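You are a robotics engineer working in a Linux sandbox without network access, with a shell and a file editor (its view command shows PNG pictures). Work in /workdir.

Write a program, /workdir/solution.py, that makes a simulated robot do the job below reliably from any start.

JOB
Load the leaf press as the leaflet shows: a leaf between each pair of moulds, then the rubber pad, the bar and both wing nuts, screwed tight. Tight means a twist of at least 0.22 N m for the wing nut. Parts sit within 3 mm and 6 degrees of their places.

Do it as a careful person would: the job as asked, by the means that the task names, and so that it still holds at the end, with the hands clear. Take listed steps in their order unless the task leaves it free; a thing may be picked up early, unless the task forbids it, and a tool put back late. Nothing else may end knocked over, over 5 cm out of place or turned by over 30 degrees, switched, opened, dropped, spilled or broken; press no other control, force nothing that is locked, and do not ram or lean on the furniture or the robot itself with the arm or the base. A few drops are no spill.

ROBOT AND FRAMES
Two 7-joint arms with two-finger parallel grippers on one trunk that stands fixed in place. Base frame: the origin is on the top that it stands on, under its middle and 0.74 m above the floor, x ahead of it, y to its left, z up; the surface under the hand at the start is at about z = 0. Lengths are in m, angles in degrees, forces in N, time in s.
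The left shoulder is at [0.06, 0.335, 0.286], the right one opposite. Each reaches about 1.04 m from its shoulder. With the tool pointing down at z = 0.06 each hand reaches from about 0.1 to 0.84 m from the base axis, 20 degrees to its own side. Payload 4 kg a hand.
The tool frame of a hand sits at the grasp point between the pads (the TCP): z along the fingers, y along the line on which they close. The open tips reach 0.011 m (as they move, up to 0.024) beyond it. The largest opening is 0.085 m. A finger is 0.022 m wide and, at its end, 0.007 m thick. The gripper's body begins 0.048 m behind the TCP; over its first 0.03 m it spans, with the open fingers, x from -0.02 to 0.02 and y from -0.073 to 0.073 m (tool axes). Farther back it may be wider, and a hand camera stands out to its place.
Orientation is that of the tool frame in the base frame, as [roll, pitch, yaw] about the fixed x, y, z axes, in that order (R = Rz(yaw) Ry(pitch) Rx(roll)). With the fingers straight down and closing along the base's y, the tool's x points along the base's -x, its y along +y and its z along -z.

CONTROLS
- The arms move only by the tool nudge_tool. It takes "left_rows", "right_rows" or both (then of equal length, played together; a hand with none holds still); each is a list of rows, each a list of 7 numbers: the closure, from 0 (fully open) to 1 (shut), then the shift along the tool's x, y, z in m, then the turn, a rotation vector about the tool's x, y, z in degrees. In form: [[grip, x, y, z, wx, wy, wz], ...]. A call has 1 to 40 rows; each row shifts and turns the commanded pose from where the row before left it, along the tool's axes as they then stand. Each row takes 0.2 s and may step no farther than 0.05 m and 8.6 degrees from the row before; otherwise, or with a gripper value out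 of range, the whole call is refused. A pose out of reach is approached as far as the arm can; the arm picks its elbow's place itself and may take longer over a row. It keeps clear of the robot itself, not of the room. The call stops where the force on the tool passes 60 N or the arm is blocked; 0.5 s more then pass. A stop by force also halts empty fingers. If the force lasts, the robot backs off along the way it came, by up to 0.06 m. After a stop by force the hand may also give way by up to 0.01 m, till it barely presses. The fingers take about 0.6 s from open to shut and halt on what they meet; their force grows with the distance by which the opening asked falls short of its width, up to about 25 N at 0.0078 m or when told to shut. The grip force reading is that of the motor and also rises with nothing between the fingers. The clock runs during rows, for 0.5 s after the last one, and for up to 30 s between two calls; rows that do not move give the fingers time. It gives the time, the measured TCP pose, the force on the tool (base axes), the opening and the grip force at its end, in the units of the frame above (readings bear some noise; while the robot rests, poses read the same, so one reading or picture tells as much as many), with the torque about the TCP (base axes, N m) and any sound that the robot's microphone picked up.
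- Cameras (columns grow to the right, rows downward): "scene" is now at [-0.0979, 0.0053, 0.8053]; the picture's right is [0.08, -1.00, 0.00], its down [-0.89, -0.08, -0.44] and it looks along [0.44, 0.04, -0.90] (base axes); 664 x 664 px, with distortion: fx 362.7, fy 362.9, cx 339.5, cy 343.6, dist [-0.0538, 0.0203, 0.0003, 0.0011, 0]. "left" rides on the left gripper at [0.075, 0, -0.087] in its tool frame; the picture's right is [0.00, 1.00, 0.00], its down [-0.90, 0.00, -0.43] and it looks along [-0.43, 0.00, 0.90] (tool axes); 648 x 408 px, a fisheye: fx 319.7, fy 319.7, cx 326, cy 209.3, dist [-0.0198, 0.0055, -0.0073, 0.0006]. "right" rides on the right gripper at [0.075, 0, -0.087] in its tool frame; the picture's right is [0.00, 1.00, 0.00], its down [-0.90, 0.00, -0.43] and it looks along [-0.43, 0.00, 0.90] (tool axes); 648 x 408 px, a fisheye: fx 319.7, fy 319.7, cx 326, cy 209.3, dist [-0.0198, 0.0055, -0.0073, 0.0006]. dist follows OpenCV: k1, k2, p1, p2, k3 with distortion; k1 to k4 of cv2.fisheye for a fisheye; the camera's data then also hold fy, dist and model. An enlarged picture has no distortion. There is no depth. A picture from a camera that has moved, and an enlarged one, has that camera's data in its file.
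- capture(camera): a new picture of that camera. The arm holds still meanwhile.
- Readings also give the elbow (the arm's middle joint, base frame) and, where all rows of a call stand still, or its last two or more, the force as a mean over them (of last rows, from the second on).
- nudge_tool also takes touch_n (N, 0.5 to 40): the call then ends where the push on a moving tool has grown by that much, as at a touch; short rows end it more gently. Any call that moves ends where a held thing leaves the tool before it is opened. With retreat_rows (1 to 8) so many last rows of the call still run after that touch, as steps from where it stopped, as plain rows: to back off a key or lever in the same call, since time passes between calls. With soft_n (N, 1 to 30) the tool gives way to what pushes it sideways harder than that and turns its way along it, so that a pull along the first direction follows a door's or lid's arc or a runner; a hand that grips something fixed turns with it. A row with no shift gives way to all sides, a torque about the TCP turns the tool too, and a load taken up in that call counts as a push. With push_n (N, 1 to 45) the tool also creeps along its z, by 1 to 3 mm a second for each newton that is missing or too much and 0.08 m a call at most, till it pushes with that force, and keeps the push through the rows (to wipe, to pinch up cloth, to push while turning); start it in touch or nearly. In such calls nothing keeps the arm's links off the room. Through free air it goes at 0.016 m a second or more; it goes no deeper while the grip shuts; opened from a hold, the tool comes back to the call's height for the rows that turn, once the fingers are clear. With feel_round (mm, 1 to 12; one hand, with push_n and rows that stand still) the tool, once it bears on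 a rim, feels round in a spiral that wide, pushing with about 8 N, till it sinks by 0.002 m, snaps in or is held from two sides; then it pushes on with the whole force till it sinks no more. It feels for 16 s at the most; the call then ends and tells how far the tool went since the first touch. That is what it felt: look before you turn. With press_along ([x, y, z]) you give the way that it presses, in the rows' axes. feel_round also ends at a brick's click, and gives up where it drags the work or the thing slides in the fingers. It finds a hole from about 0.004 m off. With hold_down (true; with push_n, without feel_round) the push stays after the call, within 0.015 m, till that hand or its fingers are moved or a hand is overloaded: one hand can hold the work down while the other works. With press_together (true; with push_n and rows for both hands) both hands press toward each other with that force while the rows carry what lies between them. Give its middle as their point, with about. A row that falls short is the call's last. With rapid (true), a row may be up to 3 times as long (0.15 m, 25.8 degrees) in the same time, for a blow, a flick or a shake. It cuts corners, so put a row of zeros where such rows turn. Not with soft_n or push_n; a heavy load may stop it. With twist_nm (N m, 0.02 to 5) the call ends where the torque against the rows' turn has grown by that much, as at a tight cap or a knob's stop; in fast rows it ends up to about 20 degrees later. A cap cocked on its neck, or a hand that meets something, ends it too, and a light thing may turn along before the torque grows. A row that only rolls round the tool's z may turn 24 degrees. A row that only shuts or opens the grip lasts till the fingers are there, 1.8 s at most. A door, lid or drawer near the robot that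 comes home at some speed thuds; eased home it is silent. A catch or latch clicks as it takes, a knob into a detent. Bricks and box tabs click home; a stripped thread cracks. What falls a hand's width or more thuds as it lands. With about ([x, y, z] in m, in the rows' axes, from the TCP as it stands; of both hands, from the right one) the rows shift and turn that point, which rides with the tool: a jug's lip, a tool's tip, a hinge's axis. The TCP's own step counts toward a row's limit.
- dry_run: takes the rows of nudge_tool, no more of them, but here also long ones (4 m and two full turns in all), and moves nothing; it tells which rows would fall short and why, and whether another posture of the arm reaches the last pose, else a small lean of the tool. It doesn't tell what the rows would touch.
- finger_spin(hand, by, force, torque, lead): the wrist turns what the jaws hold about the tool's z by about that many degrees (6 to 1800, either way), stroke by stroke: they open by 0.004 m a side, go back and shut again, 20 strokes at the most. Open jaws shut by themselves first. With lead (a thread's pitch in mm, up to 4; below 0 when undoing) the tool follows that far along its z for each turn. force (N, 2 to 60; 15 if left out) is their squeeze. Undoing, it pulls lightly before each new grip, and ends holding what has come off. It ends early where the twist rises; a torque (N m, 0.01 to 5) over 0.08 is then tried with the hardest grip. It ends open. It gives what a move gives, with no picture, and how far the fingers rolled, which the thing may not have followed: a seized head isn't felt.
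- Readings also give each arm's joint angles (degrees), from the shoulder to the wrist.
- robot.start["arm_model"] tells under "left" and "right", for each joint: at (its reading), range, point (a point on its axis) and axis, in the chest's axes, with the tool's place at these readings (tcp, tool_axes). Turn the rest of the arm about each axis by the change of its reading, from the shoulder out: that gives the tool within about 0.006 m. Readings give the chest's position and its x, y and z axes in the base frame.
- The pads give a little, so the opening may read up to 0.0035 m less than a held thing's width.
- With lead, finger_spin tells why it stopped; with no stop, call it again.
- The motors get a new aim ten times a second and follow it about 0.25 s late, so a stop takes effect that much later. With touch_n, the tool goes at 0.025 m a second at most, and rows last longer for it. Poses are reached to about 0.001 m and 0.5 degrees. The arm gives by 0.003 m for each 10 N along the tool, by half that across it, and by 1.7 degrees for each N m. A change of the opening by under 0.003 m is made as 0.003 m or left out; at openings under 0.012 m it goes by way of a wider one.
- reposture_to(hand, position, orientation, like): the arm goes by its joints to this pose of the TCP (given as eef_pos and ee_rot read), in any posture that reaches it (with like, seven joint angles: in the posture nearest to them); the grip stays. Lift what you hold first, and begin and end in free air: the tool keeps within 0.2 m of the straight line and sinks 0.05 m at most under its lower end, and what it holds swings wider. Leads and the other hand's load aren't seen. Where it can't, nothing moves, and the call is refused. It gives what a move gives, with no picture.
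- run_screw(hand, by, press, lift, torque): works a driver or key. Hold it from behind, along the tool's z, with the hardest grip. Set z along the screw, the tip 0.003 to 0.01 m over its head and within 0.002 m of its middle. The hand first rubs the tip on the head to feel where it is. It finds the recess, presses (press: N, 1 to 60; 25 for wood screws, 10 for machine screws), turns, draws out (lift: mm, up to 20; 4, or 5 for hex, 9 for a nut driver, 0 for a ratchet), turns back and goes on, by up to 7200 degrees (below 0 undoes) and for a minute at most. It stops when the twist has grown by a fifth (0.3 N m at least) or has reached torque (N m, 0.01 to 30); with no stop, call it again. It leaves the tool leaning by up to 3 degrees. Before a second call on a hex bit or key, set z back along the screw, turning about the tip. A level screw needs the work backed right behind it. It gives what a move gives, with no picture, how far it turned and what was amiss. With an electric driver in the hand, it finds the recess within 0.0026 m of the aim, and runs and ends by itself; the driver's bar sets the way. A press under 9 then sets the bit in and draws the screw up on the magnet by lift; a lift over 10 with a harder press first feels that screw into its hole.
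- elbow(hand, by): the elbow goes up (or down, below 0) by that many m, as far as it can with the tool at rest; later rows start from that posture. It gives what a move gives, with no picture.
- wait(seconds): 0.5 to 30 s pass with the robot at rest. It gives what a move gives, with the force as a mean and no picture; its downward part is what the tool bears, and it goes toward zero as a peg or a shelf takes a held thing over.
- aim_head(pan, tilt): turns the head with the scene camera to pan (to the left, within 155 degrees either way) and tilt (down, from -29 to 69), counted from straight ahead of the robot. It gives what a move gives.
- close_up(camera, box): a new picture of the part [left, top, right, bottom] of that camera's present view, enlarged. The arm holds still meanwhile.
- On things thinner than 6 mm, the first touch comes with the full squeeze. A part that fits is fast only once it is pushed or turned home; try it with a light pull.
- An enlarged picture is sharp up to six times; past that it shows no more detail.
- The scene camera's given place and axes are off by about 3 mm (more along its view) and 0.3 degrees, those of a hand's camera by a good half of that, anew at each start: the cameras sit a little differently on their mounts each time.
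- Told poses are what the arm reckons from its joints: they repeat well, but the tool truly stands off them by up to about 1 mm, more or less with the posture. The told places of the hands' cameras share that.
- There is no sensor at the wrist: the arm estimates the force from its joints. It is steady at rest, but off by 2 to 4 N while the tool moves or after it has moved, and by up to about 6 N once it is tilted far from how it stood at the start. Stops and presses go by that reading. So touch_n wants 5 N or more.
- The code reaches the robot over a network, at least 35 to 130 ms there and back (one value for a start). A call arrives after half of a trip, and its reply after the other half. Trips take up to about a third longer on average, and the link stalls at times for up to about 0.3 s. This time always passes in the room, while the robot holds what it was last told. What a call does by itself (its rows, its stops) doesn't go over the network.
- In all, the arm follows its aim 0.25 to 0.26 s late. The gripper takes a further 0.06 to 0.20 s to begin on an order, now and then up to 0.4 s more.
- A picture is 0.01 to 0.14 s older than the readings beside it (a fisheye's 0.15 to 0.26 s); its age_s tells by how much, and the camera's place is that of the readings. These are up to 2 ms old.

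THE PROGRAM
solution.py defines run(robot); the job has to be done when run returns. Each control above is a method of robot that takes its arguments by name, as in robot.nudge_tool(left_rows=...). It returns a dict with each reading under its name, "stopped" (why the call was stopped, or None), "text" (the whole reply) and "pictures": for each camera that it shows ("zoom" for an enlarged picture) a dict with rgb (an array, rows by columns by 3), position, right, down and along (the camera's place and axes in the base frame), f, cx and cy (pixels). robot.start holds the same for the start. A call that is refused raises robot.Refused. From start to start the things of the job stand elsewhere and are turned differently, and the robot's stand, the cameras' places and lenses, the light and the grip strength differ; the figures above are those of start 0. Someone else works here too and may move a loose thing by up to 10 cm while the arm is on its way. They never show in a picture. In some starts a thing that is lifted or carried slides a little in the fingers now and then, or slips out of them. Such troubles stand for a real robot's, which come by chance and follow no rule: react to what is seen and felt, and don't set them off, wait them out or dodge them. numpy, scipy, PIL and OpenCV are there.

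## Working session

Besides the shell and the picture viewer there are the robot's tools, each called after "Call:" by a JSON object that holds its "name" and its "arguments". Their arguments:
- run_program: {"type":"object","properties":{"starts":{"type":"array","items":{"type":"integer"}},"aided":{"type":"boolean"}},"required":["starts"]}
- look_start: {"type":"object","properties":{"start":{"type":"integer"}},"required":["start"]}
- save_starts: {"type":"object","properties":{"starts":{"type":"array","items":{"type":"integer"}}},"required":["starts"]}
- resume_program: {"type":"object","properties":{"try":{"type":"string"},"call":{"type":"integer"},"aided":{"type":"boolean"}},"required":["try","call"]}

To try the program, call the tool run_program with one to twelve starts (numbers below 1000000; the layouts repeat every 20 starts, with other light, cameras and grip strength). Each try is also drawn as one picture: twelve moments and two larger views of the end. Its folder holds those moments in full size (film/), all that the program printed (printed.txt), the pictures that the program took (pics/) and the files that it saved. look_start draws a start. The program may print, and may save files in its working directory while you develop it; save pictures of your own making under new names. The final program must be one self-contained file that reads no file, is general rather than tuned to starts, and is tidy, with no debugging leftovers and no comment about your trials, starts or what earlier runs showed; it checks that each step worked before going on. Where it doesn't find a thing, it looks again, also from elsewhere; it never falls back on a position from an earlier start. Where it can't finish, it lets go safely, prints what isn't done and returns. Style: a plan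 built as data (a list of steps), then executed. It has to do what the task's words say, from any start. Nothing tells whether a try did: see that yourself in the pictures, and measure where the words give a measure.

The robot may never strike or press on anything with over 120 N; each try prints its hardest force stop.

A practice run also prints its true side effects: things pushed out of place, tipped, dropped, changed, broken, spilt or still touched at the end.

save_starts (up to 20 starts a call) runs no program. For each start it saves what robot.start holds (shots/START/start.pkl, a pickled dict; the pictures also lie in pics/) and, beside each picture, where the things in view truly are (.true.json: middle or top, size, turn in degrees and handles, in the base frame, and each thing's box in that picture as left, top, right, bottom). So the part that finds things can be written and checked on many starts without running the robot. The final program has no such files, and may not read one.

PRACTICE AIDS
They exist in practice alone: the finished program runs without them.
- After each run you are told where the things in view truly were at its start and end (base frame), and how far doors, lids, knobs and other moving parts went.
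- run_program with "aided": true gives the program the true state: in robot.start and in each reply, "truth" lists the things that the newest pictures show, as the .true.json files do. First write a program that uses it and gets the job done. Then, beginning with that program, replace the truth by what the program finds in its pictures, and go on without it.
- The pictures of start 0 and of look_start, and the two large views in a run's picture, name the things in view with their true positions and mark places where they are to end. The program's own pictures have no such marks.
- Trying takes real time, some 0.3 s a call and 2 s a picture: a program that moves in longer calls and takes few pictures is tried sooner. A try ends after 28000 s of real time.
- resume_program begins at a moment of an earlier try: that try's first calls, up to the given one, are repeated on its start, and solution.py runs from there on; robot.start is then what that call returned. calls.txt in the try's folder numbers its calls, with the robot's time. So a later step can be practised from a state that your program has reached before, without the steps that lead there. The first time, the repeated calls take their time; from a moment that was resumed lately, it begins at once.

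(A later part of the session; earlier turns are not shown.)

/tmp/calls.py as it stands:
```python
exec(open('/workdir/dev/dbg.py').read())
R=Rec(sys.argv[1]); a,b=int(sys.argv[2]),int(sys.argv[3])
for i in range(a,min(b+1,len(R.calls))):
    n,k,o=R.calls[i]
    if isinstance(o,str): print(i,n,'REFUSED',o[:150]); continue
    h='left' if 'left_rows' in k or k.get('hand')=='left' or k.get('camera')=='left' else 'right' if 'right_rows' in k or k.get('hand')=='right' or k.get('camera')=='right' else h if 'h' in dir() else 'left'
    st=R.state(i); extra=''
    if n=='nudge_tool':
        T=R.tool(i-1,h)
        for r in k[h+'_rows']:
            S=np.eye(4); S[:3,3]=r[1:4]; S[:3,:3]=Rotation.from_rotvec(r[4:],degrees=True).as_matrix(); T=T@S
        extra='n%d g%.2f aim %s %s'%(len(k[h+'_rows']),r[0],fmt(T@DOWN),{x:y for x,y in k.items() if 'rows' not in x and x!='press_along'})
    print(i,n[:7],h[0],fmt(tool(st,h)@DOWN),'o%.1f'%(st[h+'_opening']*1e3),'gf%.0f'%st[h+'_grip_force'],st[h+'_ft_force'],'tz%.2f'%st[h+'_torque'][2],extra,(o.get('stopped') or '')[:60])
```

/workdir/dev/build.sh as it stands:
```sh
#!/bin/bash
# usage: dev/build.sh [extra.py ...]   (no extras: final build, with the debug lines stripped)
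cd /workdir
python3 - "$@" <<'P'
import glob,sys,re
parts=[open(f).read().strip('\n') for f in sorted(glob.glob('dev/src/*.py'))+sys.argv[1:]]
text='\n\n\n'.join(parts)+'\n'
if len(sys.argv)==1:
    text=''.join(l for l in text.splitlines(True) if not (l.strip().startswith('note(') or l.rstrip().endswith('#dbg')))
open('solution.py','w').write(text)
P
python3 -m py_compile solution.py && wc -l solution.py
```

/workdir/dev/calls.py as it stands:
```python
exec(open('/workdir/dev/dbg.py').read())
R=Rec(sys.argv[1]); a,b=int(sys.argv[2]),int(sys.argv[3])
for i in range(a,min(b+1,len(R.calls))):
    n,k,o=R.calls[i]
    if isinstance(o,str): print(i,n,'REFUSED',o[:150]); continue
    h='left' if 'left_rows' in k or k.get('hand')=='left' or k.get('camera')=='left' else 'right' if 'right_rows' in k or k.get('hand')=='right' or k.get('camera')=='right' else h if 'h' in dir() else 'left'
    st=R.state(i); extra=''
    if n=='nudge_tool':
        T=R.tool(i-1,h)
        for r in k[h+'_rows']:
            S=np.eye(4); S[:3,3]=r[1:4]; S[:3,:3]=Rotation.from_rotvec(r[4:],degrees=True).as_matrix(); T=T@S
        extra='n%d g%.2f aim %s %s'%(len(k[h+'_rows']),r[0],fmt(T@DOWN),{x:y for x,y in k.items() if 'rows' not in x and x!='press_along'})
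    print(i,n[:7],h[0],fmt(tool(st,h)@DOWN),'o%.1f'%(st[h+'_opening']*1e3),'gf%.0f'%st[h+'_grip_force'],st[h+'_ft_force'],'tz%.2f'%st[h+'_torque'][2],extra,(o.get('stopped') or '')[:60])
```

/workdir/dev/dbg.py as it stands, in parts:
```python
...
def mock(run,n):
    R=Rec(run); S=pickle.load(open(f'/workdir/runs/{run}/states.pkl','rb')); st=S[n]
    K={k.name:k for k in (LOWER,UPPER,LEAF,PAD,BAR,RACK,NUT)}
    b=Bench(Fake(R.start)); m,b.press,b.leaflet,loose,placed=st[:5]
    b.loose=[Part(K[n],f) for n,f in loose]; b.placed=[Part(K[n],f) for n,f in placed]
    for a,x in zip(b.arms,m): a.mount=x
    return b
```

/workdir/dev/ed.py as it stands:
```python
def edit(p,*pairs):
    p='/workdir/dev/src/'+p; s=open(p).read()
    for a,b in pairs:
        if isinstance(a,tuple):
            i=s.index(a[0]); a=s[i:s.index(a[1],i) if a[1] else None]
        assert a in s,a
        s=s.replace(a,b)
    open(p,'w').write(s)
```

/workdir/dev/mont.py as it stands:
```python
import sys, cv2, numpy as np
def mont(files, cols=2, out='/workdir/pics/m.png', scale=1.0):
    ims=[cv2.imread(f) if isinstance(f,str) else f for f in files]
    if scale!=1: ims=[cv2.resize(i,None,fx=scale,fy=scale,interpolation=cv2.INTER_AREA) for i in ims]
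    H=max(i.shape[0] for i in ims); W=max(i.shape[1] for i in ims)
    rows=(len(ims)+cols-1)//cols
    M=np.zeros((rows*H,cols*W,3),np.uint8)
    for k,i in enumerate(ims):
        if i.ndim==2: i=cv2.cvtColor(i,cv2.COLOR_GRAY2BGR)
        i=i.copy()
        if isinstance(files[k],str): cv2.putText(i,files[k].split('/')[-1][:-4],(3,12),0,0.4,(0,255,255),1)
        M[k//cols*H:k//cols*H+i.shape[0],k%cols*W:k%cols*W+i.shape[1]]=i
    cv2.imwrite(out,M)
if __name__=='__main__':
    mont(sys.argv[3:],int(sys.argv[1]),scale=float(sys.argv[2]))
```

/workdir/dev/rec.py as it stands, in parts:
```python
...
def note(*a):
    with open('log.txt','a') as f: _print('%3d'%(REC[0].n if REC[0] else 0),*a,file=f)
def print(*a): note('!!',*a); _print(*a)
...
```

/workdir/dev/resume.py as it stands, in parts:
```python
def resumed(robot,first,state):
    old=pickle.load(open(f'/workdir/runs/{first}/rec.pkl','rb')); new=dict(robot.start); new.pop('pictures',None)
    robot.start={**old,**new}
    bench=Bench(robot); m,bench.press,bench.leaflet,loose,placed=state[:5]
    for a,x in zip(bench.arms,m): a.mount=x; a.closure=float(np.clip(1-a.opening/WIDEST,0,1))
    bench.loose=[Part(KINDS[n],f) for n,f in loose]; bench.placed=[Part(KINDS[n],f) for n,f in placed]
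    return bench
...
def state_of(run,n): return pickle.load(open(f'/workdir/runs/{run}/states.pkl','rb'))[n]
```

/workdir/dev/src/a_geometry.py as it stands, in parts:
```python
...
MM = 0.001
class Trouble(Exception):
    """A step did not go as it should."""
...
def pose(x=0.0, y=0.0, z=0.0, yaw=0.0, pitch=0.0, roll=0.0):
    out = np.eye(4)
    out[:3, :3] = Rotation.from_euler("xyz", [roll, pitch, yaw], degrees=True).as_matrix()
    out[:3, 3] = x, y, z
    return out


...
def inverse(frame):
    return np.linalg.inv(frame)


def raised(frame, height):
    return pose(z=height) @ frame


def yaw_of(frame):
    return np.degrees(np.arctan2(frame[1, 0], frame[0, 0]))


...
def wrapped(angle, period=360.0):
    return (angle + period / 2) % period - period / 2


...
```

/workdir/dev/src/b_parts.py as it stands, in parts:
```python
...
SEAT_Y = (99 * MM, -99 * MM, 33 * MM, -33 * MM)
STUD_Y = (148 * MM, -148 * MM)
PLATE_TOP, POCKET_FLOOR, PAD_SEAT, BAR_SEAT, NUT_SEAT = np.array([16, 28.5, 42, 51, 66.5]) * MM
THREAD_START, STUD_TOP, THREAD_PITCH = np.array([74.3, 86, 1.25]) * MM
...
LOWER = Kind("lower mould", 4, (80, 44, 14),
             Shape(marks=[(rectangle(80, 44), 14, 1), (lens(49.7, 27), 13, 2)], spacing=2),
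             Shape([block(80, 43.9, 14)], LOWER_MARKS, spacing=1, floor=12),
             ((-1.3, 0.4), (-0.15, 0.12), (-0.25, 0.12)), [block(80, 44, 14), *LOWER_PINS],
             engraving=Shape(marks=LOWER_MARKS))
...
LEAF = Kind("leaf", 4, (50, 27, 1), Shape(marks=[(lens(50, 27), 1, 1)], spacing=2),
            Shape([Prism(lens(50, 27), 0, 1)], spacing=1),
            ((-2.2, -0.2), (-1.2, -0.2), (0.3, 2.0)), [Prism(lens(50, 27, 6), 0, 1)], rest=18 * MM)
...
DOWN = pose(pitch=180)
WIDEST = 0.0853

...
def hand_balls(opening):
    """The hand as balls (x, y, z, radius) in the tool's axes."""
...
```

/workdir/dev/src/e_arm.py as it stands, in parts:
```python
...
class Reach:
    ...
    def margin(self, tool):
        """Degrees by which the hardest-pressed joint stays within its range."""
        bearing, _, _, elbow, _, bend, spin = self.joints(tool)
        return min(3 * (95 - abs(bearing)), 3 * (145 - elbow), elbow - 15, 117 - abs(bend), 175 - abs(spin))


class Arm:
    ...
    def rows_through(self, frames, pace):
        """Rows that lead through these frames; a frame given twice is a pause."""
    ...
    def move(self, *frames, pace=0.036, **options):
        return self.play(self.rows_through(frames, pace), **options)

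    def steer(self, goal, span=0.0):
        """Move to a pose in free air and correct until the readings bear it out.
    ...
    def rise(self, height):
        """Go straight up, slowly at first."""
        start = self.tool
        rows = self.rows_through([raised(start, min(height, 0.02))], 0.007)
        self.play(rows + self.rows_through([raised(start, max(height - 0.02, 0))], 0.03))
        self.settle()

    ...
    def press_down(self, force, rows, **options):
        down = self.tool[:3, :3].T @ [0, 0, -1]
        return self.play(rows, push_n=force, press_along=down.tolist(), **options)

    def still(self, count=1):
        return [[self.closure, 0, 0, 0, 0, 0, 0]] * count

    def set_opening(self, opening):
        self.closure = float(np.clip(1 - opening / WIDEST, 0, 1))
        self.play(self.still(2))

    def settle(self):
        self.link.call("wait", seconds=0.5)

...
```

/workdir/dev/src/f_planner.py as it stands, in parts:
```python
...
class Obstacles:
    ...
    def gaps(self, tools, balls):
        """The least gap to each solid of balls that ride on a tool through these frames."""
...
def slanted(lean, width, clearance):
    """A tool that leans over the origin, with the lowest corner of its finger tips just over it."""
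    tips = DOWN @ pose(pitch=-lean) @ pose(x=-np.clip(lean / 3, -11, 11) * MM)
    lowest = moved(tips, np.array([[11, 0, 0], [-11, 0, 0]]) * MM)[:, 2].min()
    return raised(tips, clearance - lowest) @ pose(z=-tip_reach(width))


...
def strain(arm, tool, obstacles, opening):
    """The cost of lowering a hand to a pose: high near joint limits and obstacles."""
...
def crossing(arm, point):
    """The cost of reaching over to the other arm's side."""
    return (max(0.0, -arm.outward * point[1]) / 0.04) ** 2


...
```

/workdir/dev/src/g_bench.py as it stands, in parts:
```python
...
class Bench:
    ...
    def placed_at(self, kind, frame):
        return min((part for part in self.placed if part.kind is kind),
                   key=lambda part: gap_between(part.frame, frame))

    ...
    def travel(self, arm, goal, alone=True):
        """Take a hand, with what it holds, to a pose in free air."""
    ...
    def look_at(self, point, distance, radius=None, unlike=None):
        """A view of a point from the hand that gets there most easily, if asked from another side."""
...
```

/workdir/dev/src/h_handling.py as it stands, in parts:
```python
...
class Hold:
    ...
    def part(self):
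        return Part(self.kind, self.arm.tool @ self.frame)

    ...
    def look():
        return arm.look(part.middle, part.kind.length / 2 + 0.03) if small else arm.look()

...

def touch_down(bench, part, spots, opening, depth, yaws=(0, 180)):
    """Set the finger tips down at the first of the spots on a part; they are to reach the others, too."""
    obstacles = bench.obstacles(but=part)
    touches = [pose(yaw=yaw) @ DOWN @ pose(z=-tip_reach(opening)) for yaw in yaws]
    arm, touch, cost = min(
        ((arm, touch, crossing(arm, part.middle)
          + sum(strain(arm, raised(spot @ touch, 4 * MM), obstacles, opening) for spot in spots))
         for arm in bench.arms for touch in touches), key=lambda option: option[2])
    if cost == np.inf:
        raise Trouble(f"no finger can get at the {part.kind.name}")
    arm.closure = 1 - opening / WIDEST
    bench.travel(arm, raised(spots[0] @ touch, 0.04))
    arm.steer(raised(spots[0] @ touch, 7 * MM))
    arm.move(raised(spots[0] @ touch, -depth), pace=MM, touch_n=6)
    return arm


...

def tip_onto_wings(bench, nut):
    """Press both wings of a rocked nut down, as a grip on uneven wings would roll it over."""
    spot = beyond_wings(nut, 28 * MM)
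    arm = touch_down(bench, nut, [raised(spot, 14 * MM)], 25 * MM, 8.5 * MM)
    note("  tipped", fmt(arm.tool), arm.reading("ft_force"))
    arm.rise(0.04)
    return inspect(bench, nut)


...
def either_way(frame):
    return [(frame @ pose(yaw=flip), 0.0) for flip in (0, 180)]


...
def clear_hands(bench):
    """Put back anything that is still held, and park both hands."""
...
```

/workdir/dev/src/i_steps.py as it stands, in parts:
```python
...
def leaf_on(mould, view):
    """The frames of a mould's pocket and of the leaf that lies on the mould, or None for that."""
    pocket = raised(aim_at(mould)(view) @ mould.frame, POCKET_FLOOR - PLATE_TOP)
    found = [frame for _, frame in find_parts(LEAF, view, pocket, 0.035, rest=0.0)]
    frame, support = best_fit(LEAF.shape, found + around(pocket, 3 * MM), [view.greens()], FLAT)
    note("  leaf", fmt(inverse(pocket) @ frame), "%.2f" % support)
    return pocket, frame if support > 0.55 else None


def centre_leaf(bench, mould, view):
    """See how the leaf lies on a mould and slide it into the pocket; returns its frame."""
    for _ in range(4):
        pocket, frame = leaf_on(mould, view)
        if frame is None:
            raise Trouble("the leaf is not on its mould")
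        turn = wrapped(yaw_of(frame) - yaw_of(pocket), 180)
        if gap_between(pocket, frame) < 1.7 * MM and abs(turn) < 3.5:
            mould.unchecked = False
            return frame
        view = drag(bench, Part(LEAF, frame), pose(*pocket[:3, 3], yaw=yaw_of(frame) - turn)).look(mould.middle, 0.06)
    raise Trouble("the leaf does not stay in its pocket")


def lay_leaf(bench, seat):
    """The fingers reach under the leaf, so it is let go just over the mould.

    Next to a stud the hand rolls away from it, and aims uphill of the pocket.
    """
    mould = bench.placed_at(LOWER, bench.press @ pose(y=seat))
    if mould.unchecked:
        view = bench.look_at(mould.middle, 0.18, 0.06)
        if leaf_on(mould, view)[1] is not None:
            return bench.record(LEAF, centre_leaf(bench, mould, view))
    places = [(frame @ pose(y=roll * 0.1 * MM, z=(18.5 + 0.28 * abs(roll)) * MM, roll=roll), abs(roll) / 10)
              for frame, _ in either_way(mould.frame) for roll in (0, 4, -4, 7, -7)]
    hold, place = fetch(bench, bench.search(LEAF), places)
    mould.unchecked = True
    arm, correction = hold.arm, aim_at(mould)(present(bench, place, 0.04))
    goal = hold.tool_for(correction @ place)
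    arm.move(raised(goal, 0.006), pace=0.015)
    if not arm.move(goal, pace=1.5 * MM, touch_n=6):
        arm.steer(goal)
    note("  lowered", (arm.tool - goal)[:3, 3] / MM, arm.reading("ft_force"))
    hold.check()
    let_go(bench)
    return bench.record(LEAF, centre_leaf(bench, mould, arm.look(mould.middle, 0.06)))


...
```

```bash
cd /workdir && python3 - <<'E'
exec(open('dev/ed.py').read())
edit('h_handling.py',(('def touch_down','def tip_onto_wings'),'''def touch_down(bench, part, spots, opening, depth, leans=(0,)):
    """Set the finger tips down at the first of the spots on a part; they are to reach the others, too."""
    obstacles = bench.obstacles(but=part)
    arm, touch, cost = min(
        ((arm, touch, crossing(arm, part.middle) + abs(lean) / 20
          + sum(strain(arm, raised(spot @ touch, 4 * MM), obstacles, opening) for spot in spots))
         for arm in bench.arms for lean in leans for touch, _ in either_way(slanted(lean, opening, 0.0))),
        key=lambda option: option[2])
    if cost == np.inf:
        raise Trouble(f"no finger can get at the {part.kind.name}")
    arm.closure = 1 - opening / WIDEST
    bench.travel(arm, raised(spots[0] @ touch, 0.04))
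    arm.steer(raised(spots[0] @ touch, 7 * MM))
    arm.move(raised(spots[0] @ touch, -depth), pace=MM, touch_n=6)
    return arm


def stroke(bench, part, start, end, leans=(0,)):
    """Slide the shut finger tips over a part from one spot to another, with a light push."""
    arm = touch_down(bench, part, [start, end], 0.0, 4 * MM, leans)
    arm.press_down(5, arm.still(3) + arm.rows_through([end @ inverse(start) @ arm.tool], 1.5 * MM) + arm.still(2))
    for height in (0.005, 0.055):
        arm.rise(height)
    arm.set_opening(0.04)
    arm.settle()
    return arm


'''))
edit('i_steps.py',(('def centre_leaf','def lay_leaf'),'''def centre_leaf(bench, mould, view):
    """See how the leaf lies on a mould and bring it into the pocket; returns its frame.

    A side that rests on the rim is swept in by its edge. Otherwise the finger tips drag the
    leaf along, aiming past the middle because the arm lags under friction.
    """
    for attempt in range(5):
        pocket, frame = leaf_on(mould, view)
        if frame is None:
            raise Trouble("the leaf is not on its mould")
        along, across = (inverse(pocket) @ frame)[:2, 3]
        turn = wrapped(yaw_of(frame) - yaw_of(pocket), 180)
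        if abs(across) > (1.9 if attempt else 1.3) * MM:
            beside = np.sign(across) * (LEAF.width / 2 + FINGER_END)
            start, end = (pocket @ pose(y=y, z=POCKET_DEPTH) for y in (1.1 * beside + across, 0.85 * beside))
            arm = stroke(bench, mould, start, end, (0, 30, -30))
        elif abs(along) > 1.8 * MM or abs(turn) > 4:
            start = pose(*frame[:3, 3], yaw=yaw_of(pocket) + turn) @ pose(z=LEAF.height)
            arm = stroke(bench, mould, start, pocket @ pose(-along / 2, 0, LEAF.height))
        else:
            mould.unchecked = False
            return frame
        view = arm.look(mould.middle, 0.06)
    raise Trouble("the leaf does not stay in its pocket")


'''),("POCKET_FLOOR - PLATE_TOP)","LOWER.height - POCKET_DEPTH)"))
edit('b_parts.py',("PLATE_TOP, POCKET_FLOOR, PAD_SEAT, BAR_SEAT, NUT_SEAT = np.array([16, 28.5, 42, 51, 66.5]) * MM","PLATE_TOP, POCKET_DEPTH, PAD_SEAT, BAR_SEAT, NUT_SEAT = np.array([16, 1.5, 42, 51, 66.5]) * MM"),
("WIDEST = 0.0853","WIDEST, FINGER_END = 0.0853, 0.007"))
E
grep -n POCKET_FLOOR dev/src/*; cat > dev/x16.py <<'E'
def run(robot):
    global aim_at
    bench=resumed(robot,'024_start49',state_of('024_start49',117))
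    true_aim=aim_at
    for seat,bias in zip(SEAT_Y,(pose(y=3.5*MM),pose(y=-4*MM),pose(x=3*MM),8)):
        count=[0]
        def biased(mould):
            count[0]+=1
            B=bias if np.ndim(bias) else mould.frame@pose(yaw=bias)@inverse(mould.frame)
            return (lambda view: B@true_aim(mould)(view)) if count[0]==1 else true_aim(mould)
        aim_at=biased
        note('leaf',seat)
        try: lay_leaf(bench,seat)
        except Trouble as t: print(t); clear_hands(bench)
E
dev/build.sh dev/resume.py dev/x16.py dev/rec.py
```

```text
2019 solution.py
```

Call:
{"name": "resume_program", "arguments": {"try": "024_start49", "call": 117}}

```text
start 49: the program ran to its end; ended at 400 s after 139 calls; force stops 0; side effects: none; picture: runs/034_start49/film.png
truly, at the start (base frame, m): lower mould middle [0.254, 0.264, 0.011], turned -82.0 degrees; leaf blank middle [0.483, 0.368, 0.019], turned -90.0 degrees; upper mould middle [0.151, -0.163, 0.006], turned -93.0 degrees; lower mould middle [0.265, 0.393, 0.011], turned -89.0 degrees; leaf blank middle [0.483, 0.312, 0.019], turned -90.0 degrees; upper mould middle [0.274, -0.272, 0.006], turned -152.0 degrees; lower mould middle [0.374, 0.266, 0.011], turned -105.0 degrees; leaf blank middle [0.483, 0.256, 0.019], turned -90.0 degrees; upper mould middle [0.39, -0.226, 0.006], turned -82.0 degrees; lower mould middle [0.383, 0.346, 0.011], turned -88.0 degrees; leaf blank middle [0.483, 0.2, 0.019], turned -90.0 degrees; upper mould middle [0.383, -0.3, 0.006], turned -105.0 degrees; rubber pad middle [0.189, 0.054, 0.005], turned -68.0 degrees; press bar middle [0.449, -0.017, 0.008], turned -91.0 degrees; wing nut middle [0.583, -0.212, 0.012], turned 9.0 degrees; wing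 nut middle [0.56, -0.329, 0.012], turned -20.0 degrees
truly, at the end (base frame, m): lower mould middle [0.338, -0.009, 0.027], turned 90.0 degrees; leaf blank middle [0.338, 0.126, 0.03], turned -90.0 degrees; upper mould middle [0.151, -0.163, 0.006], turned -93.0 degrees; lower mould middle [0.337, 0.058, 0.027], turned 90.0 degrees; leaf blank middle [0.339, 0.057, 0.029], turned -90.0 degrees; upper mould middle [0.274, -0.272, 0.006], turned -152.0 degrees; lower mould middle [0.338, 0.123, 0.027], turned 89.0 degrees; leaf blank middle [0.339, -0.08, 0.03], turned -89.0 degrees; upper mould middle [0.39, -0.226, 0.006], turned -82.0 degrees; lower mould middle [0.338, -0.076, 0.027], turned -90.0 degrees; leaf blank middle [0.339, -0.008, 0.029], turned 94.0 degrees; upper mould middle [0.383, -0.3, 0.006], turned -105.0 degrees; rubber pad middle [0.189, 0.054, 0.005], turned -68.0 degrees; press bar middle [0.449, -0.017, 0.008], turned -91.0 degrees; wing nut middle [0.583, -0.212, 0.012], turned 9.0 degrees; wing nut middle [0.56, -0.329, 0.012], turned -20.0 degrees
no finger can get at the lower mould
no finger can get at the lower mould
```

```bash
cd /workdir && grep -v "sighted\|mould \[\|in hand" runs/034_start49/log.txt | cut -c1-170; python3 dev/calls.py 034_start49 1 400 | grep -B1 "push_n" | grep -v '^--' | cut -c1-150
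```

```text
  0 leaf 0.099
  0   left grip 27 lean 0 cost 2.6 [486.5 366.2 18.0 | -1.8 t0.0]
 19   lowered [ 0.37  0.17 -0.33] [-0.3, 0.1, -0.3]
 23   leaf [-0.4 3.2 0.0 | -0.0 t0.0] 0.97
 23 !! no finger can get at the lower mould
 33 leaf -0.099
 33   left grip 27 lean 0 cost 2.7 [486.0 253.4 18.0 | 0.9 t0.0]
 51   lowered [-0.22 -0.05 -0.27] [-0.8, 0.0, 0.2]
 55   leaf [0.1 -4.4 0.0 | 2.2 t0.0] 0.97
 55 !! no finger can get at the lower mould
 67 leaf 0.033
 67   left grip 27 lean 0 cost 1.4 [486.6 309.9 18.0 | -0.2 t0.0]
 82   lowered [-0.15 -0.01 -0.36] [-1.1, 1.0, 1.4]
 86   leaf [-2.5 0.7 0.0 | 0.5 t0.0] 0.91
 99   leaf [-1.3 0.7 0.0 | -0.0 t0.0] 0.96
 99 leaf -0.033
 99   left grip 27 lean 0 cost 1.4 [486.0 197.4 18.0 | 0.9 t0.0]
117   lowered [-0.51  0.03 -0.02] [-0.8, -0.3, -0.5]
121   leaf [0.3 0.2 0.0 | 8.2 t0.0] 0.95
139   leaf [-0.4 -0.6 0.0 | 3.6 t0.0] 0.97
91 nudge_t l [338.7 56.5 54.4 | -179.9 t0.0] o0.0 gf18 [-0.1, 0.3, 1.7] tz0.10 n11 g1.00 aim [339.2 56.5 49.9 | -179.9 t0.0] {'touch_n': 6} stopped in
92 nudge_t l [335.6 57.3 53.1 | 179.6 t0.2] o0.0 gf18 [-1.4, 0.4, 3.9] tz0.20 n8 g1.00 aim [334.9 57.3 54.4 | 179.6 t0.0] {'push_n': 5} 
131 nudge_t r [338.0 -8.4 53.1 | -171.5 t0.2] o0.0 gf18 [-1.3, 0.6, 1.9] tz0.14 n11 g1.00 aim [338.0 -9.0 49.9 | -171.5 t0.0] {'touch_n': 6} stopped i
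132 nudge_t r [338.9 -8.3 52.9 | -179.8 t0.2] o0.0 gf18 [-2.4, 0.3, 4.4] tz0.05 n6 g1.00 aim [338.5 -8.2 53.1 | -179.7 t0.2] {'push_n': 5} 
```

```bash
cd /workdir && cat > /tmp/t7.py <<'E'
exec(open('/workdir/dev/dbg.py').read())
b=mock('024_start49',117)
for seat,side in ((SEAT_Y[0],1),(SEAT_Y[1],-1)):
    m=b.placed_at(LOWER,b.press@pose(y=seat)); pocket=pose(*m.frame[:2,3],0.030); obs=b.obstacles(but=m)
    a=b.arms[0 if side>0 else 1]
    for name,T in [(f'lean{l} f{f}',pose(y=side*0.0265)@slanted(l,0,0)@pose(yaw=f)) for l in (0,30,-30,42,-42) for f in (0,180)]+[(f'roll{r}',pose(y=side*0.0265,roll=side*r)@slanted(0,0,0)) for r in (10,15,20)]+[(f'yaw90 {f} {l}',pose(y=side*(0.030 if l==0 else 0.021),yaw=side*90)@slanted(l,0,0)@pose(yaw=f)) for f in (0,180) for l in (0,-15,15)]:
        T=raised(pocket@T,4*MM)
        g=obs.gaps([raised(T,h) for h in (0,0.02,0.045)],hand_balls(0.0))/MM
        print(side,name,'margin %.0f'%a.reach.margin(T),'gap %.1f'%g.min(),g.argmin())
E
python3 /tmp/t7.py
```

```text
1 lean0 f0 margin 28 gap -3.5 18
1 lean0 f180 margin 54 gap -3.5 18
1 lean30 f0 margin -12 gap -3.2 18
1 lean30 f180 margin -12 gap -3.2 18
1 lean-30 f0 margin 9 gap -3.2 18
1 lean-30 f180 margin 54 gap -3.2 18
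1 lean42 f0 margin -29 gap 4.2 18
1 lean42 f180 margin -29 gap 4.2 18
1 lean-42 f0 margin 7 gap 4.8 18
1 lean-42 f180 margin 39 gap 4.8 18
1 roll10 margin 47 gap -1.3 18
1 roll15 margin 53 gap 1.0 18
1 roll20 margin 57 gap 5.1 18
1 yaw90 0 0 margin 53 gap 4.4 18
1 yaw90 0 -15 margin 34 gap 13.5 18
1 yaw90 0 15 margin 76 gap 9.9 18
1 yaw90 180 0 margin 52 gap 4.4 18
1 yaw90 180 -15 margin 34 gap 13.5 18
1 yaw90 180 15 margin 27 gap 9.9 18
-1 lean0 f0 margin 34 gap -3.2 19
-1 lean0 f180 margin 69 gap -3.2 19
-1 lean30 f0 margin -17 gap -3.1 19
-1 lean30 f180 margin 10 gap -3.1 19
-1 lean-30 f0 margin 13 gap -3.2 19
-1 lean-30 f180 margin 52 gap -3.2 19
-1 lean42 f0 margin -3 gap 3.7 19
-1 lean42 f180 margin -3 gap 3.7 19
-1 lean-42 f0 margin 11 gap 5.1 19
-1 lean-42 f180 margin 37 gap 5.1 19
-1 roll10 margin 50 gap -1.5 19
-1 roll15 margin 55 gap 1.0 19
-1 roll20 margin 58 gap 4.8 19
-1 yaw90 0 0 margin 68 gap 4.0 19
-1 yaw90 0 -15 margin 45 gap 12.9 19
-1 yaw90 0 15 margin 72 gap 9.6 19
-1 yaw90 180 0 margin 46 gap 4.0 19
-1 yaw90 180 -15 margin 45 gap 12.9 19
-1 yaw90 180 15 margin 25 gap 9.6 19
```

```bash
cd /workdir && python3 - <<'E'
exec(open('dev/ed.py').read())
edit('h_handling.py',('''        arm.rise(height)
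    arm.set_opening(0.04)
    arm.settle()
    return arm
''','''        arm.rise(height)
'''))
edit('i_steps.py',("arm = stroke(bench, mould, start, end, (0, 30, -30))","stroke(bench, mould, start, end, (0, 45, -45))"),
("arm = stroke(bench, mould, start, pocket","stroke(bench, mould, start, pocket"),
("        view = arm.look(mould.middle, 0.06)\n    raise","        view = bench.look_at(mould.middle, 0.18, 0.06)\n    raise"))
E
sed -i 's/(pose(y=3.5\*MM),pose(y=-4\*MM),pose(x=3\*MM),8)/(pose(y=3.5*MM),pose(y=-4*MM),pose(y=6*MM),pose(x=2.5*MM,y=3*MM))/' dev/x16.py; dev/build.sh dev/resume.py dev/x16.py dev/rec.py
```

```text
2016 solution.py
```

Call:
{"name": "resume_program", "arguments": {"try": "024_start49", "call": 117}}

```text
start 49: the program ran to its end; ended at 509 s after 192 calls; force stops 0; side effects: none; picture: runs/035_start49/film.png
truly, at the start (base frame, m): lower mould middle [0.254, 0.264, 0.011], turned -82.0 degrees; leaf blank middle [0.483, 0.368, 0.019], turned -90.0 degrees; upper mould middle [0.151, -0.163, 0.006], turned -93.0 degrees; lower mould middle [0.265, 0.393, 0.011], turned -89.0 degrees; leaf blank middle [0.483, 0.312, 0.019], turned -90.0 degrees; upper mould middle [0.274, -0.272, 0.006], turned -152.0 degrees; lower mould middle [0.374, 0.266, 0.011], turned -105.0 degrees; leaf blank middle [0.483, 0.256, 0.019], turned -90.0 degrees; upper mould middle [0.39, -0.226, 0.006], turned -82.0 degrees; lower mould middle [0.383, 0.346, 0.011], turned -88.0 degrees; leaf blank middle [0.483, 0.2, 0.019], turned -90.0 degrees; upper mould middle [0.383, -0.3, 0.006], turned -105.0 degrees; rubber pad middle [0.189, 0.054, 0.005], turned -68.0 degrees; press bar middle [0.449, -0.017, 0.008], turned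 -91.0 degrees; wing nut middle [0.583, -0.212, 0.012], turned 9.0 degrees; wing nut middle [0.56, -0.329, 0.012], turned -20.0 degrees
truly, at the end (base frame, m): lower mould middle [0.338, -0.01, 0.027], turned 90.0 degrees; leaf blank middle [0.339, 0.122, 0.029], turned -89.0 degrees; upper mould middle [0.151, -0.163, 0.006], turned -93.0 degrees; lower mould middle [0.337, 0.056, 0.027], turned 90.0 degrees; leaf blank middle [0.338, 0.055, 0.029], turned -90.0 degrees; upper mould middle [0.274, -0.272, 0.006], turned -152.0 degrees; lower mould middle [0.339, 0.124, 0.027], turned 90.0 degrees; leaf blank middle [0.338, -0.073, 0.029], turned -91.0 degrees; upper mould middle [0.39, -0.226, 0.006], turned -82.0 degrees; lower mould middle [0.338, -0.074, 0.027], turned -90.0 degrees; leaf blank middle [0.339, -0.008, 0.029], turned 90.0 degrees; upper mould middle [0.383, -0.3, 0.006], turned -105.0 degrees; rubber pad middle [0.189, 0.054, 0.005], turned -68.0 degrees; press bar middle [0.449, -0.017, 0.008], turned -91.0 degrees; wing nut middle [0.583, -0.212, 0.012], turned 9.0 degrees; wing nut middle [0.56, -0.329, 0.012], turned -20.0 degrees
```

```bash
cd /workdir && grep -v "sighted\|mould \[\|in hand" runs/035_start49/log.txt | cut -c1-170; python3 dev/calls.py 035_start49 1 400 | grep -B1 "push_n" | grep -v '^--' | cut -c1-150
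```

```text
  0 leaf 0.099
  0   left grip 27 lean 0 cost 2.6 [486.5 366.2 18.0 | -1.8 t0.0]
 21   lowered [ 0.2   0.01 -0.32] [-1.8, -0.4, -0.1]
 25   leaf [0.2 4.9 0.0 | 0.6 t0.0] 0.97
 42   leaf [0.2 -3.3 0.0 | 1.1 t0.0] 0.86
 55   leaf [0.1 -1.5 0.0 | 1.0 t0.0] 0.96
 55 leaf -0.099
 55   left grip 27 lean 0 cost 2.7 [486.0 253.4 18.0 | 0.9 t0.0]
 72   lowered [-0.45 -0.08  0.29] [0.3, -1.4, -0.1]
 76   leaf [-0.6 -4.1 0.0 | 1.1 t0.0] 0.97
 92   leaf [-0.1 1.7 0.0 | -0.7 t0.0] 0.95
 92 leaf 0.033
 92   left grip 27 lean 0 cost 1.4 [486.6 309.9 18.0 | -0.2 t0.0]
115   lowered [ 0.03 -0.12 -0.21] [-2.3, -0.8, 0.1]
119   leaf [-0.3 -5.8 0.0 | -0.7 t0.0] 0.57
131   leaf [-0.8 1.7 0.0 | -0.1 t0.0] 0.95
131 leaf -0.033
131   left grip 27 lean 0 cost 1.4 [486.0 197.4 18.0 | 0.9 t0.0]
153   lowered [ 0.24  0.36 -0.09] [-1.2, 0.0, 0.3]
157   leaf [-3.0 -3.3 0.0 | 0.4 t0.0] 0.97
175   leaf [-2.2 -1.8 0.0 | 0.7 t0.0] 0.96
192   leaf [-1.2 -1.4 0.0 | -0.2 t0.0] 0.94
34 nudge_t l [347.0 149.3 54.5 | 179.9 t45.0] o0.0 gf22 [-0.3, 2.5, 1.2] tz0.38 n11 g1.00 aim [347.6 149.6 51.0 | 179.5 t45.0] {'touch_n': 6} stopped 
35 nudge_t l [347.6 148.9 52.2 | -178.9 t45.2] o0.0 gf23 [-1.6, 22.2, 6.7] tz0.07 n12 g1.00 aim [346.9 139.3 54.5 | 179.9 t45.0] {'push_n': 5} 
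47 nudge_t l [338.7 96.4 53.9 | 179.8 t0.1] o0.0 gf20 [-0.4, 0.4, 1.4] tz0.11 n11 g1.00 aim [338.2 96.7 50.4 | 179.9 t0.0] {'touch_n': 6} stopped in r
48 nudge_t l [338.3 103.8 53.9 | -179.9 t0.2] o0.0 gf20 [-1.0, -3.9, 5.7] tz0.14 n11 g1.00 aim [338.7 104.8 53.9 | 179.8 t0.1] {'push_n': 5} 
84 nudge_t r [347.1 -102.5 50.8 | 179.4 t45.0] o0.0 gf23 [-1.7, 1.6, 2.3] tz0.56 n11 g1.00 aim [347.0 -102.5 51.0 | 179.8 t45.0] {'touch_n': 6} 
85 nudge_t r [347.4 -101.0 48.5 | 178.6 t45.3] o0.0 gf23 [-1.4, -13.0, 3.6] tz0.67 n12 g1.00 aim [347.1 -93.3 50.8 | 179.4 t45.0] {'push_n': 5} 
123 nudge_t l [337.0 86.0 50.1 | 179.4 t0.1] o0.0 gf22 [-0.9, -0.4, 0.6] tz0.14 n11 g1.00 aim [336.9 85.8 50.4 | 179.7 t0.0] {'touch_n': 6} 
124 nudge_t l [337.4 83.1 49.4 | 179.8 t1.0] o0.0 gf22 [1.0, 16.2, 5.3] tz0.17 n13 g1.00 aim [336.9 75.1 50.1 | 179.4 t0.1] {'push_n': 5} 
167 nudge_t r [338.5 17.7 53.8 | -179.9 t0.4] o0.0 gf22 [-1.1, 1.9, 1.3] tz-0.03 n11 g1.00 aim [338.2 16.8 50.4 | -179.7 t0.0] {'touch_n': 6} stopped 
168 nudge_t r [339.2 9.0 53.9 | -179.8 t0.1] o0.0 gf22 [-1.4, 3.7, 3.2] tz0.01 n11 g1.00 aim [338.5 9.3 53.8 | -179.9 t0.4] {'push_n': 5} 
184 nudge_t r [340.9 -7.0 54.3 | -179.1 t0.2] o0.0 gf18 [-2.0, 2.0, 0.2] tz0.18 n12 g1.00 aim [340.4 -6.6 49.9 | -179.2 t0.0] {'touch_n': 6} stopped i
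185 nudge_t r [338.2 -7.6 52.9 | 180.0 t0.4] o0.0 gf18 [-0.8, 1.7, 5.2] tz0.10 n8 g1.00 aim [337.7 -8.8 54.3 | -179.8 t0.2] {'push_n': 5} 
```

```bash
cd /workdir && python3 - <<'E'
exec(open('dev/ed.py').read())
edit('i_steps.py',(("            beside = np.sign","            stroke(bench, mould, start, end"),'''            start, end = (pocket @ pose(y=np.sign(across) * (LEAF.width / 2 + FINGER_END + off), z=POCKET_DEPTH)
                          for off in (min(abs(across), 4.2 * MM) + 0.5 * MM, -3 * MM))
'''))
E
dev/build.sh dev/rec.py; rm -rf /tmp/src_036; cp -r dev/src /tmp/src_036
```

```text
1982 solution.py
```

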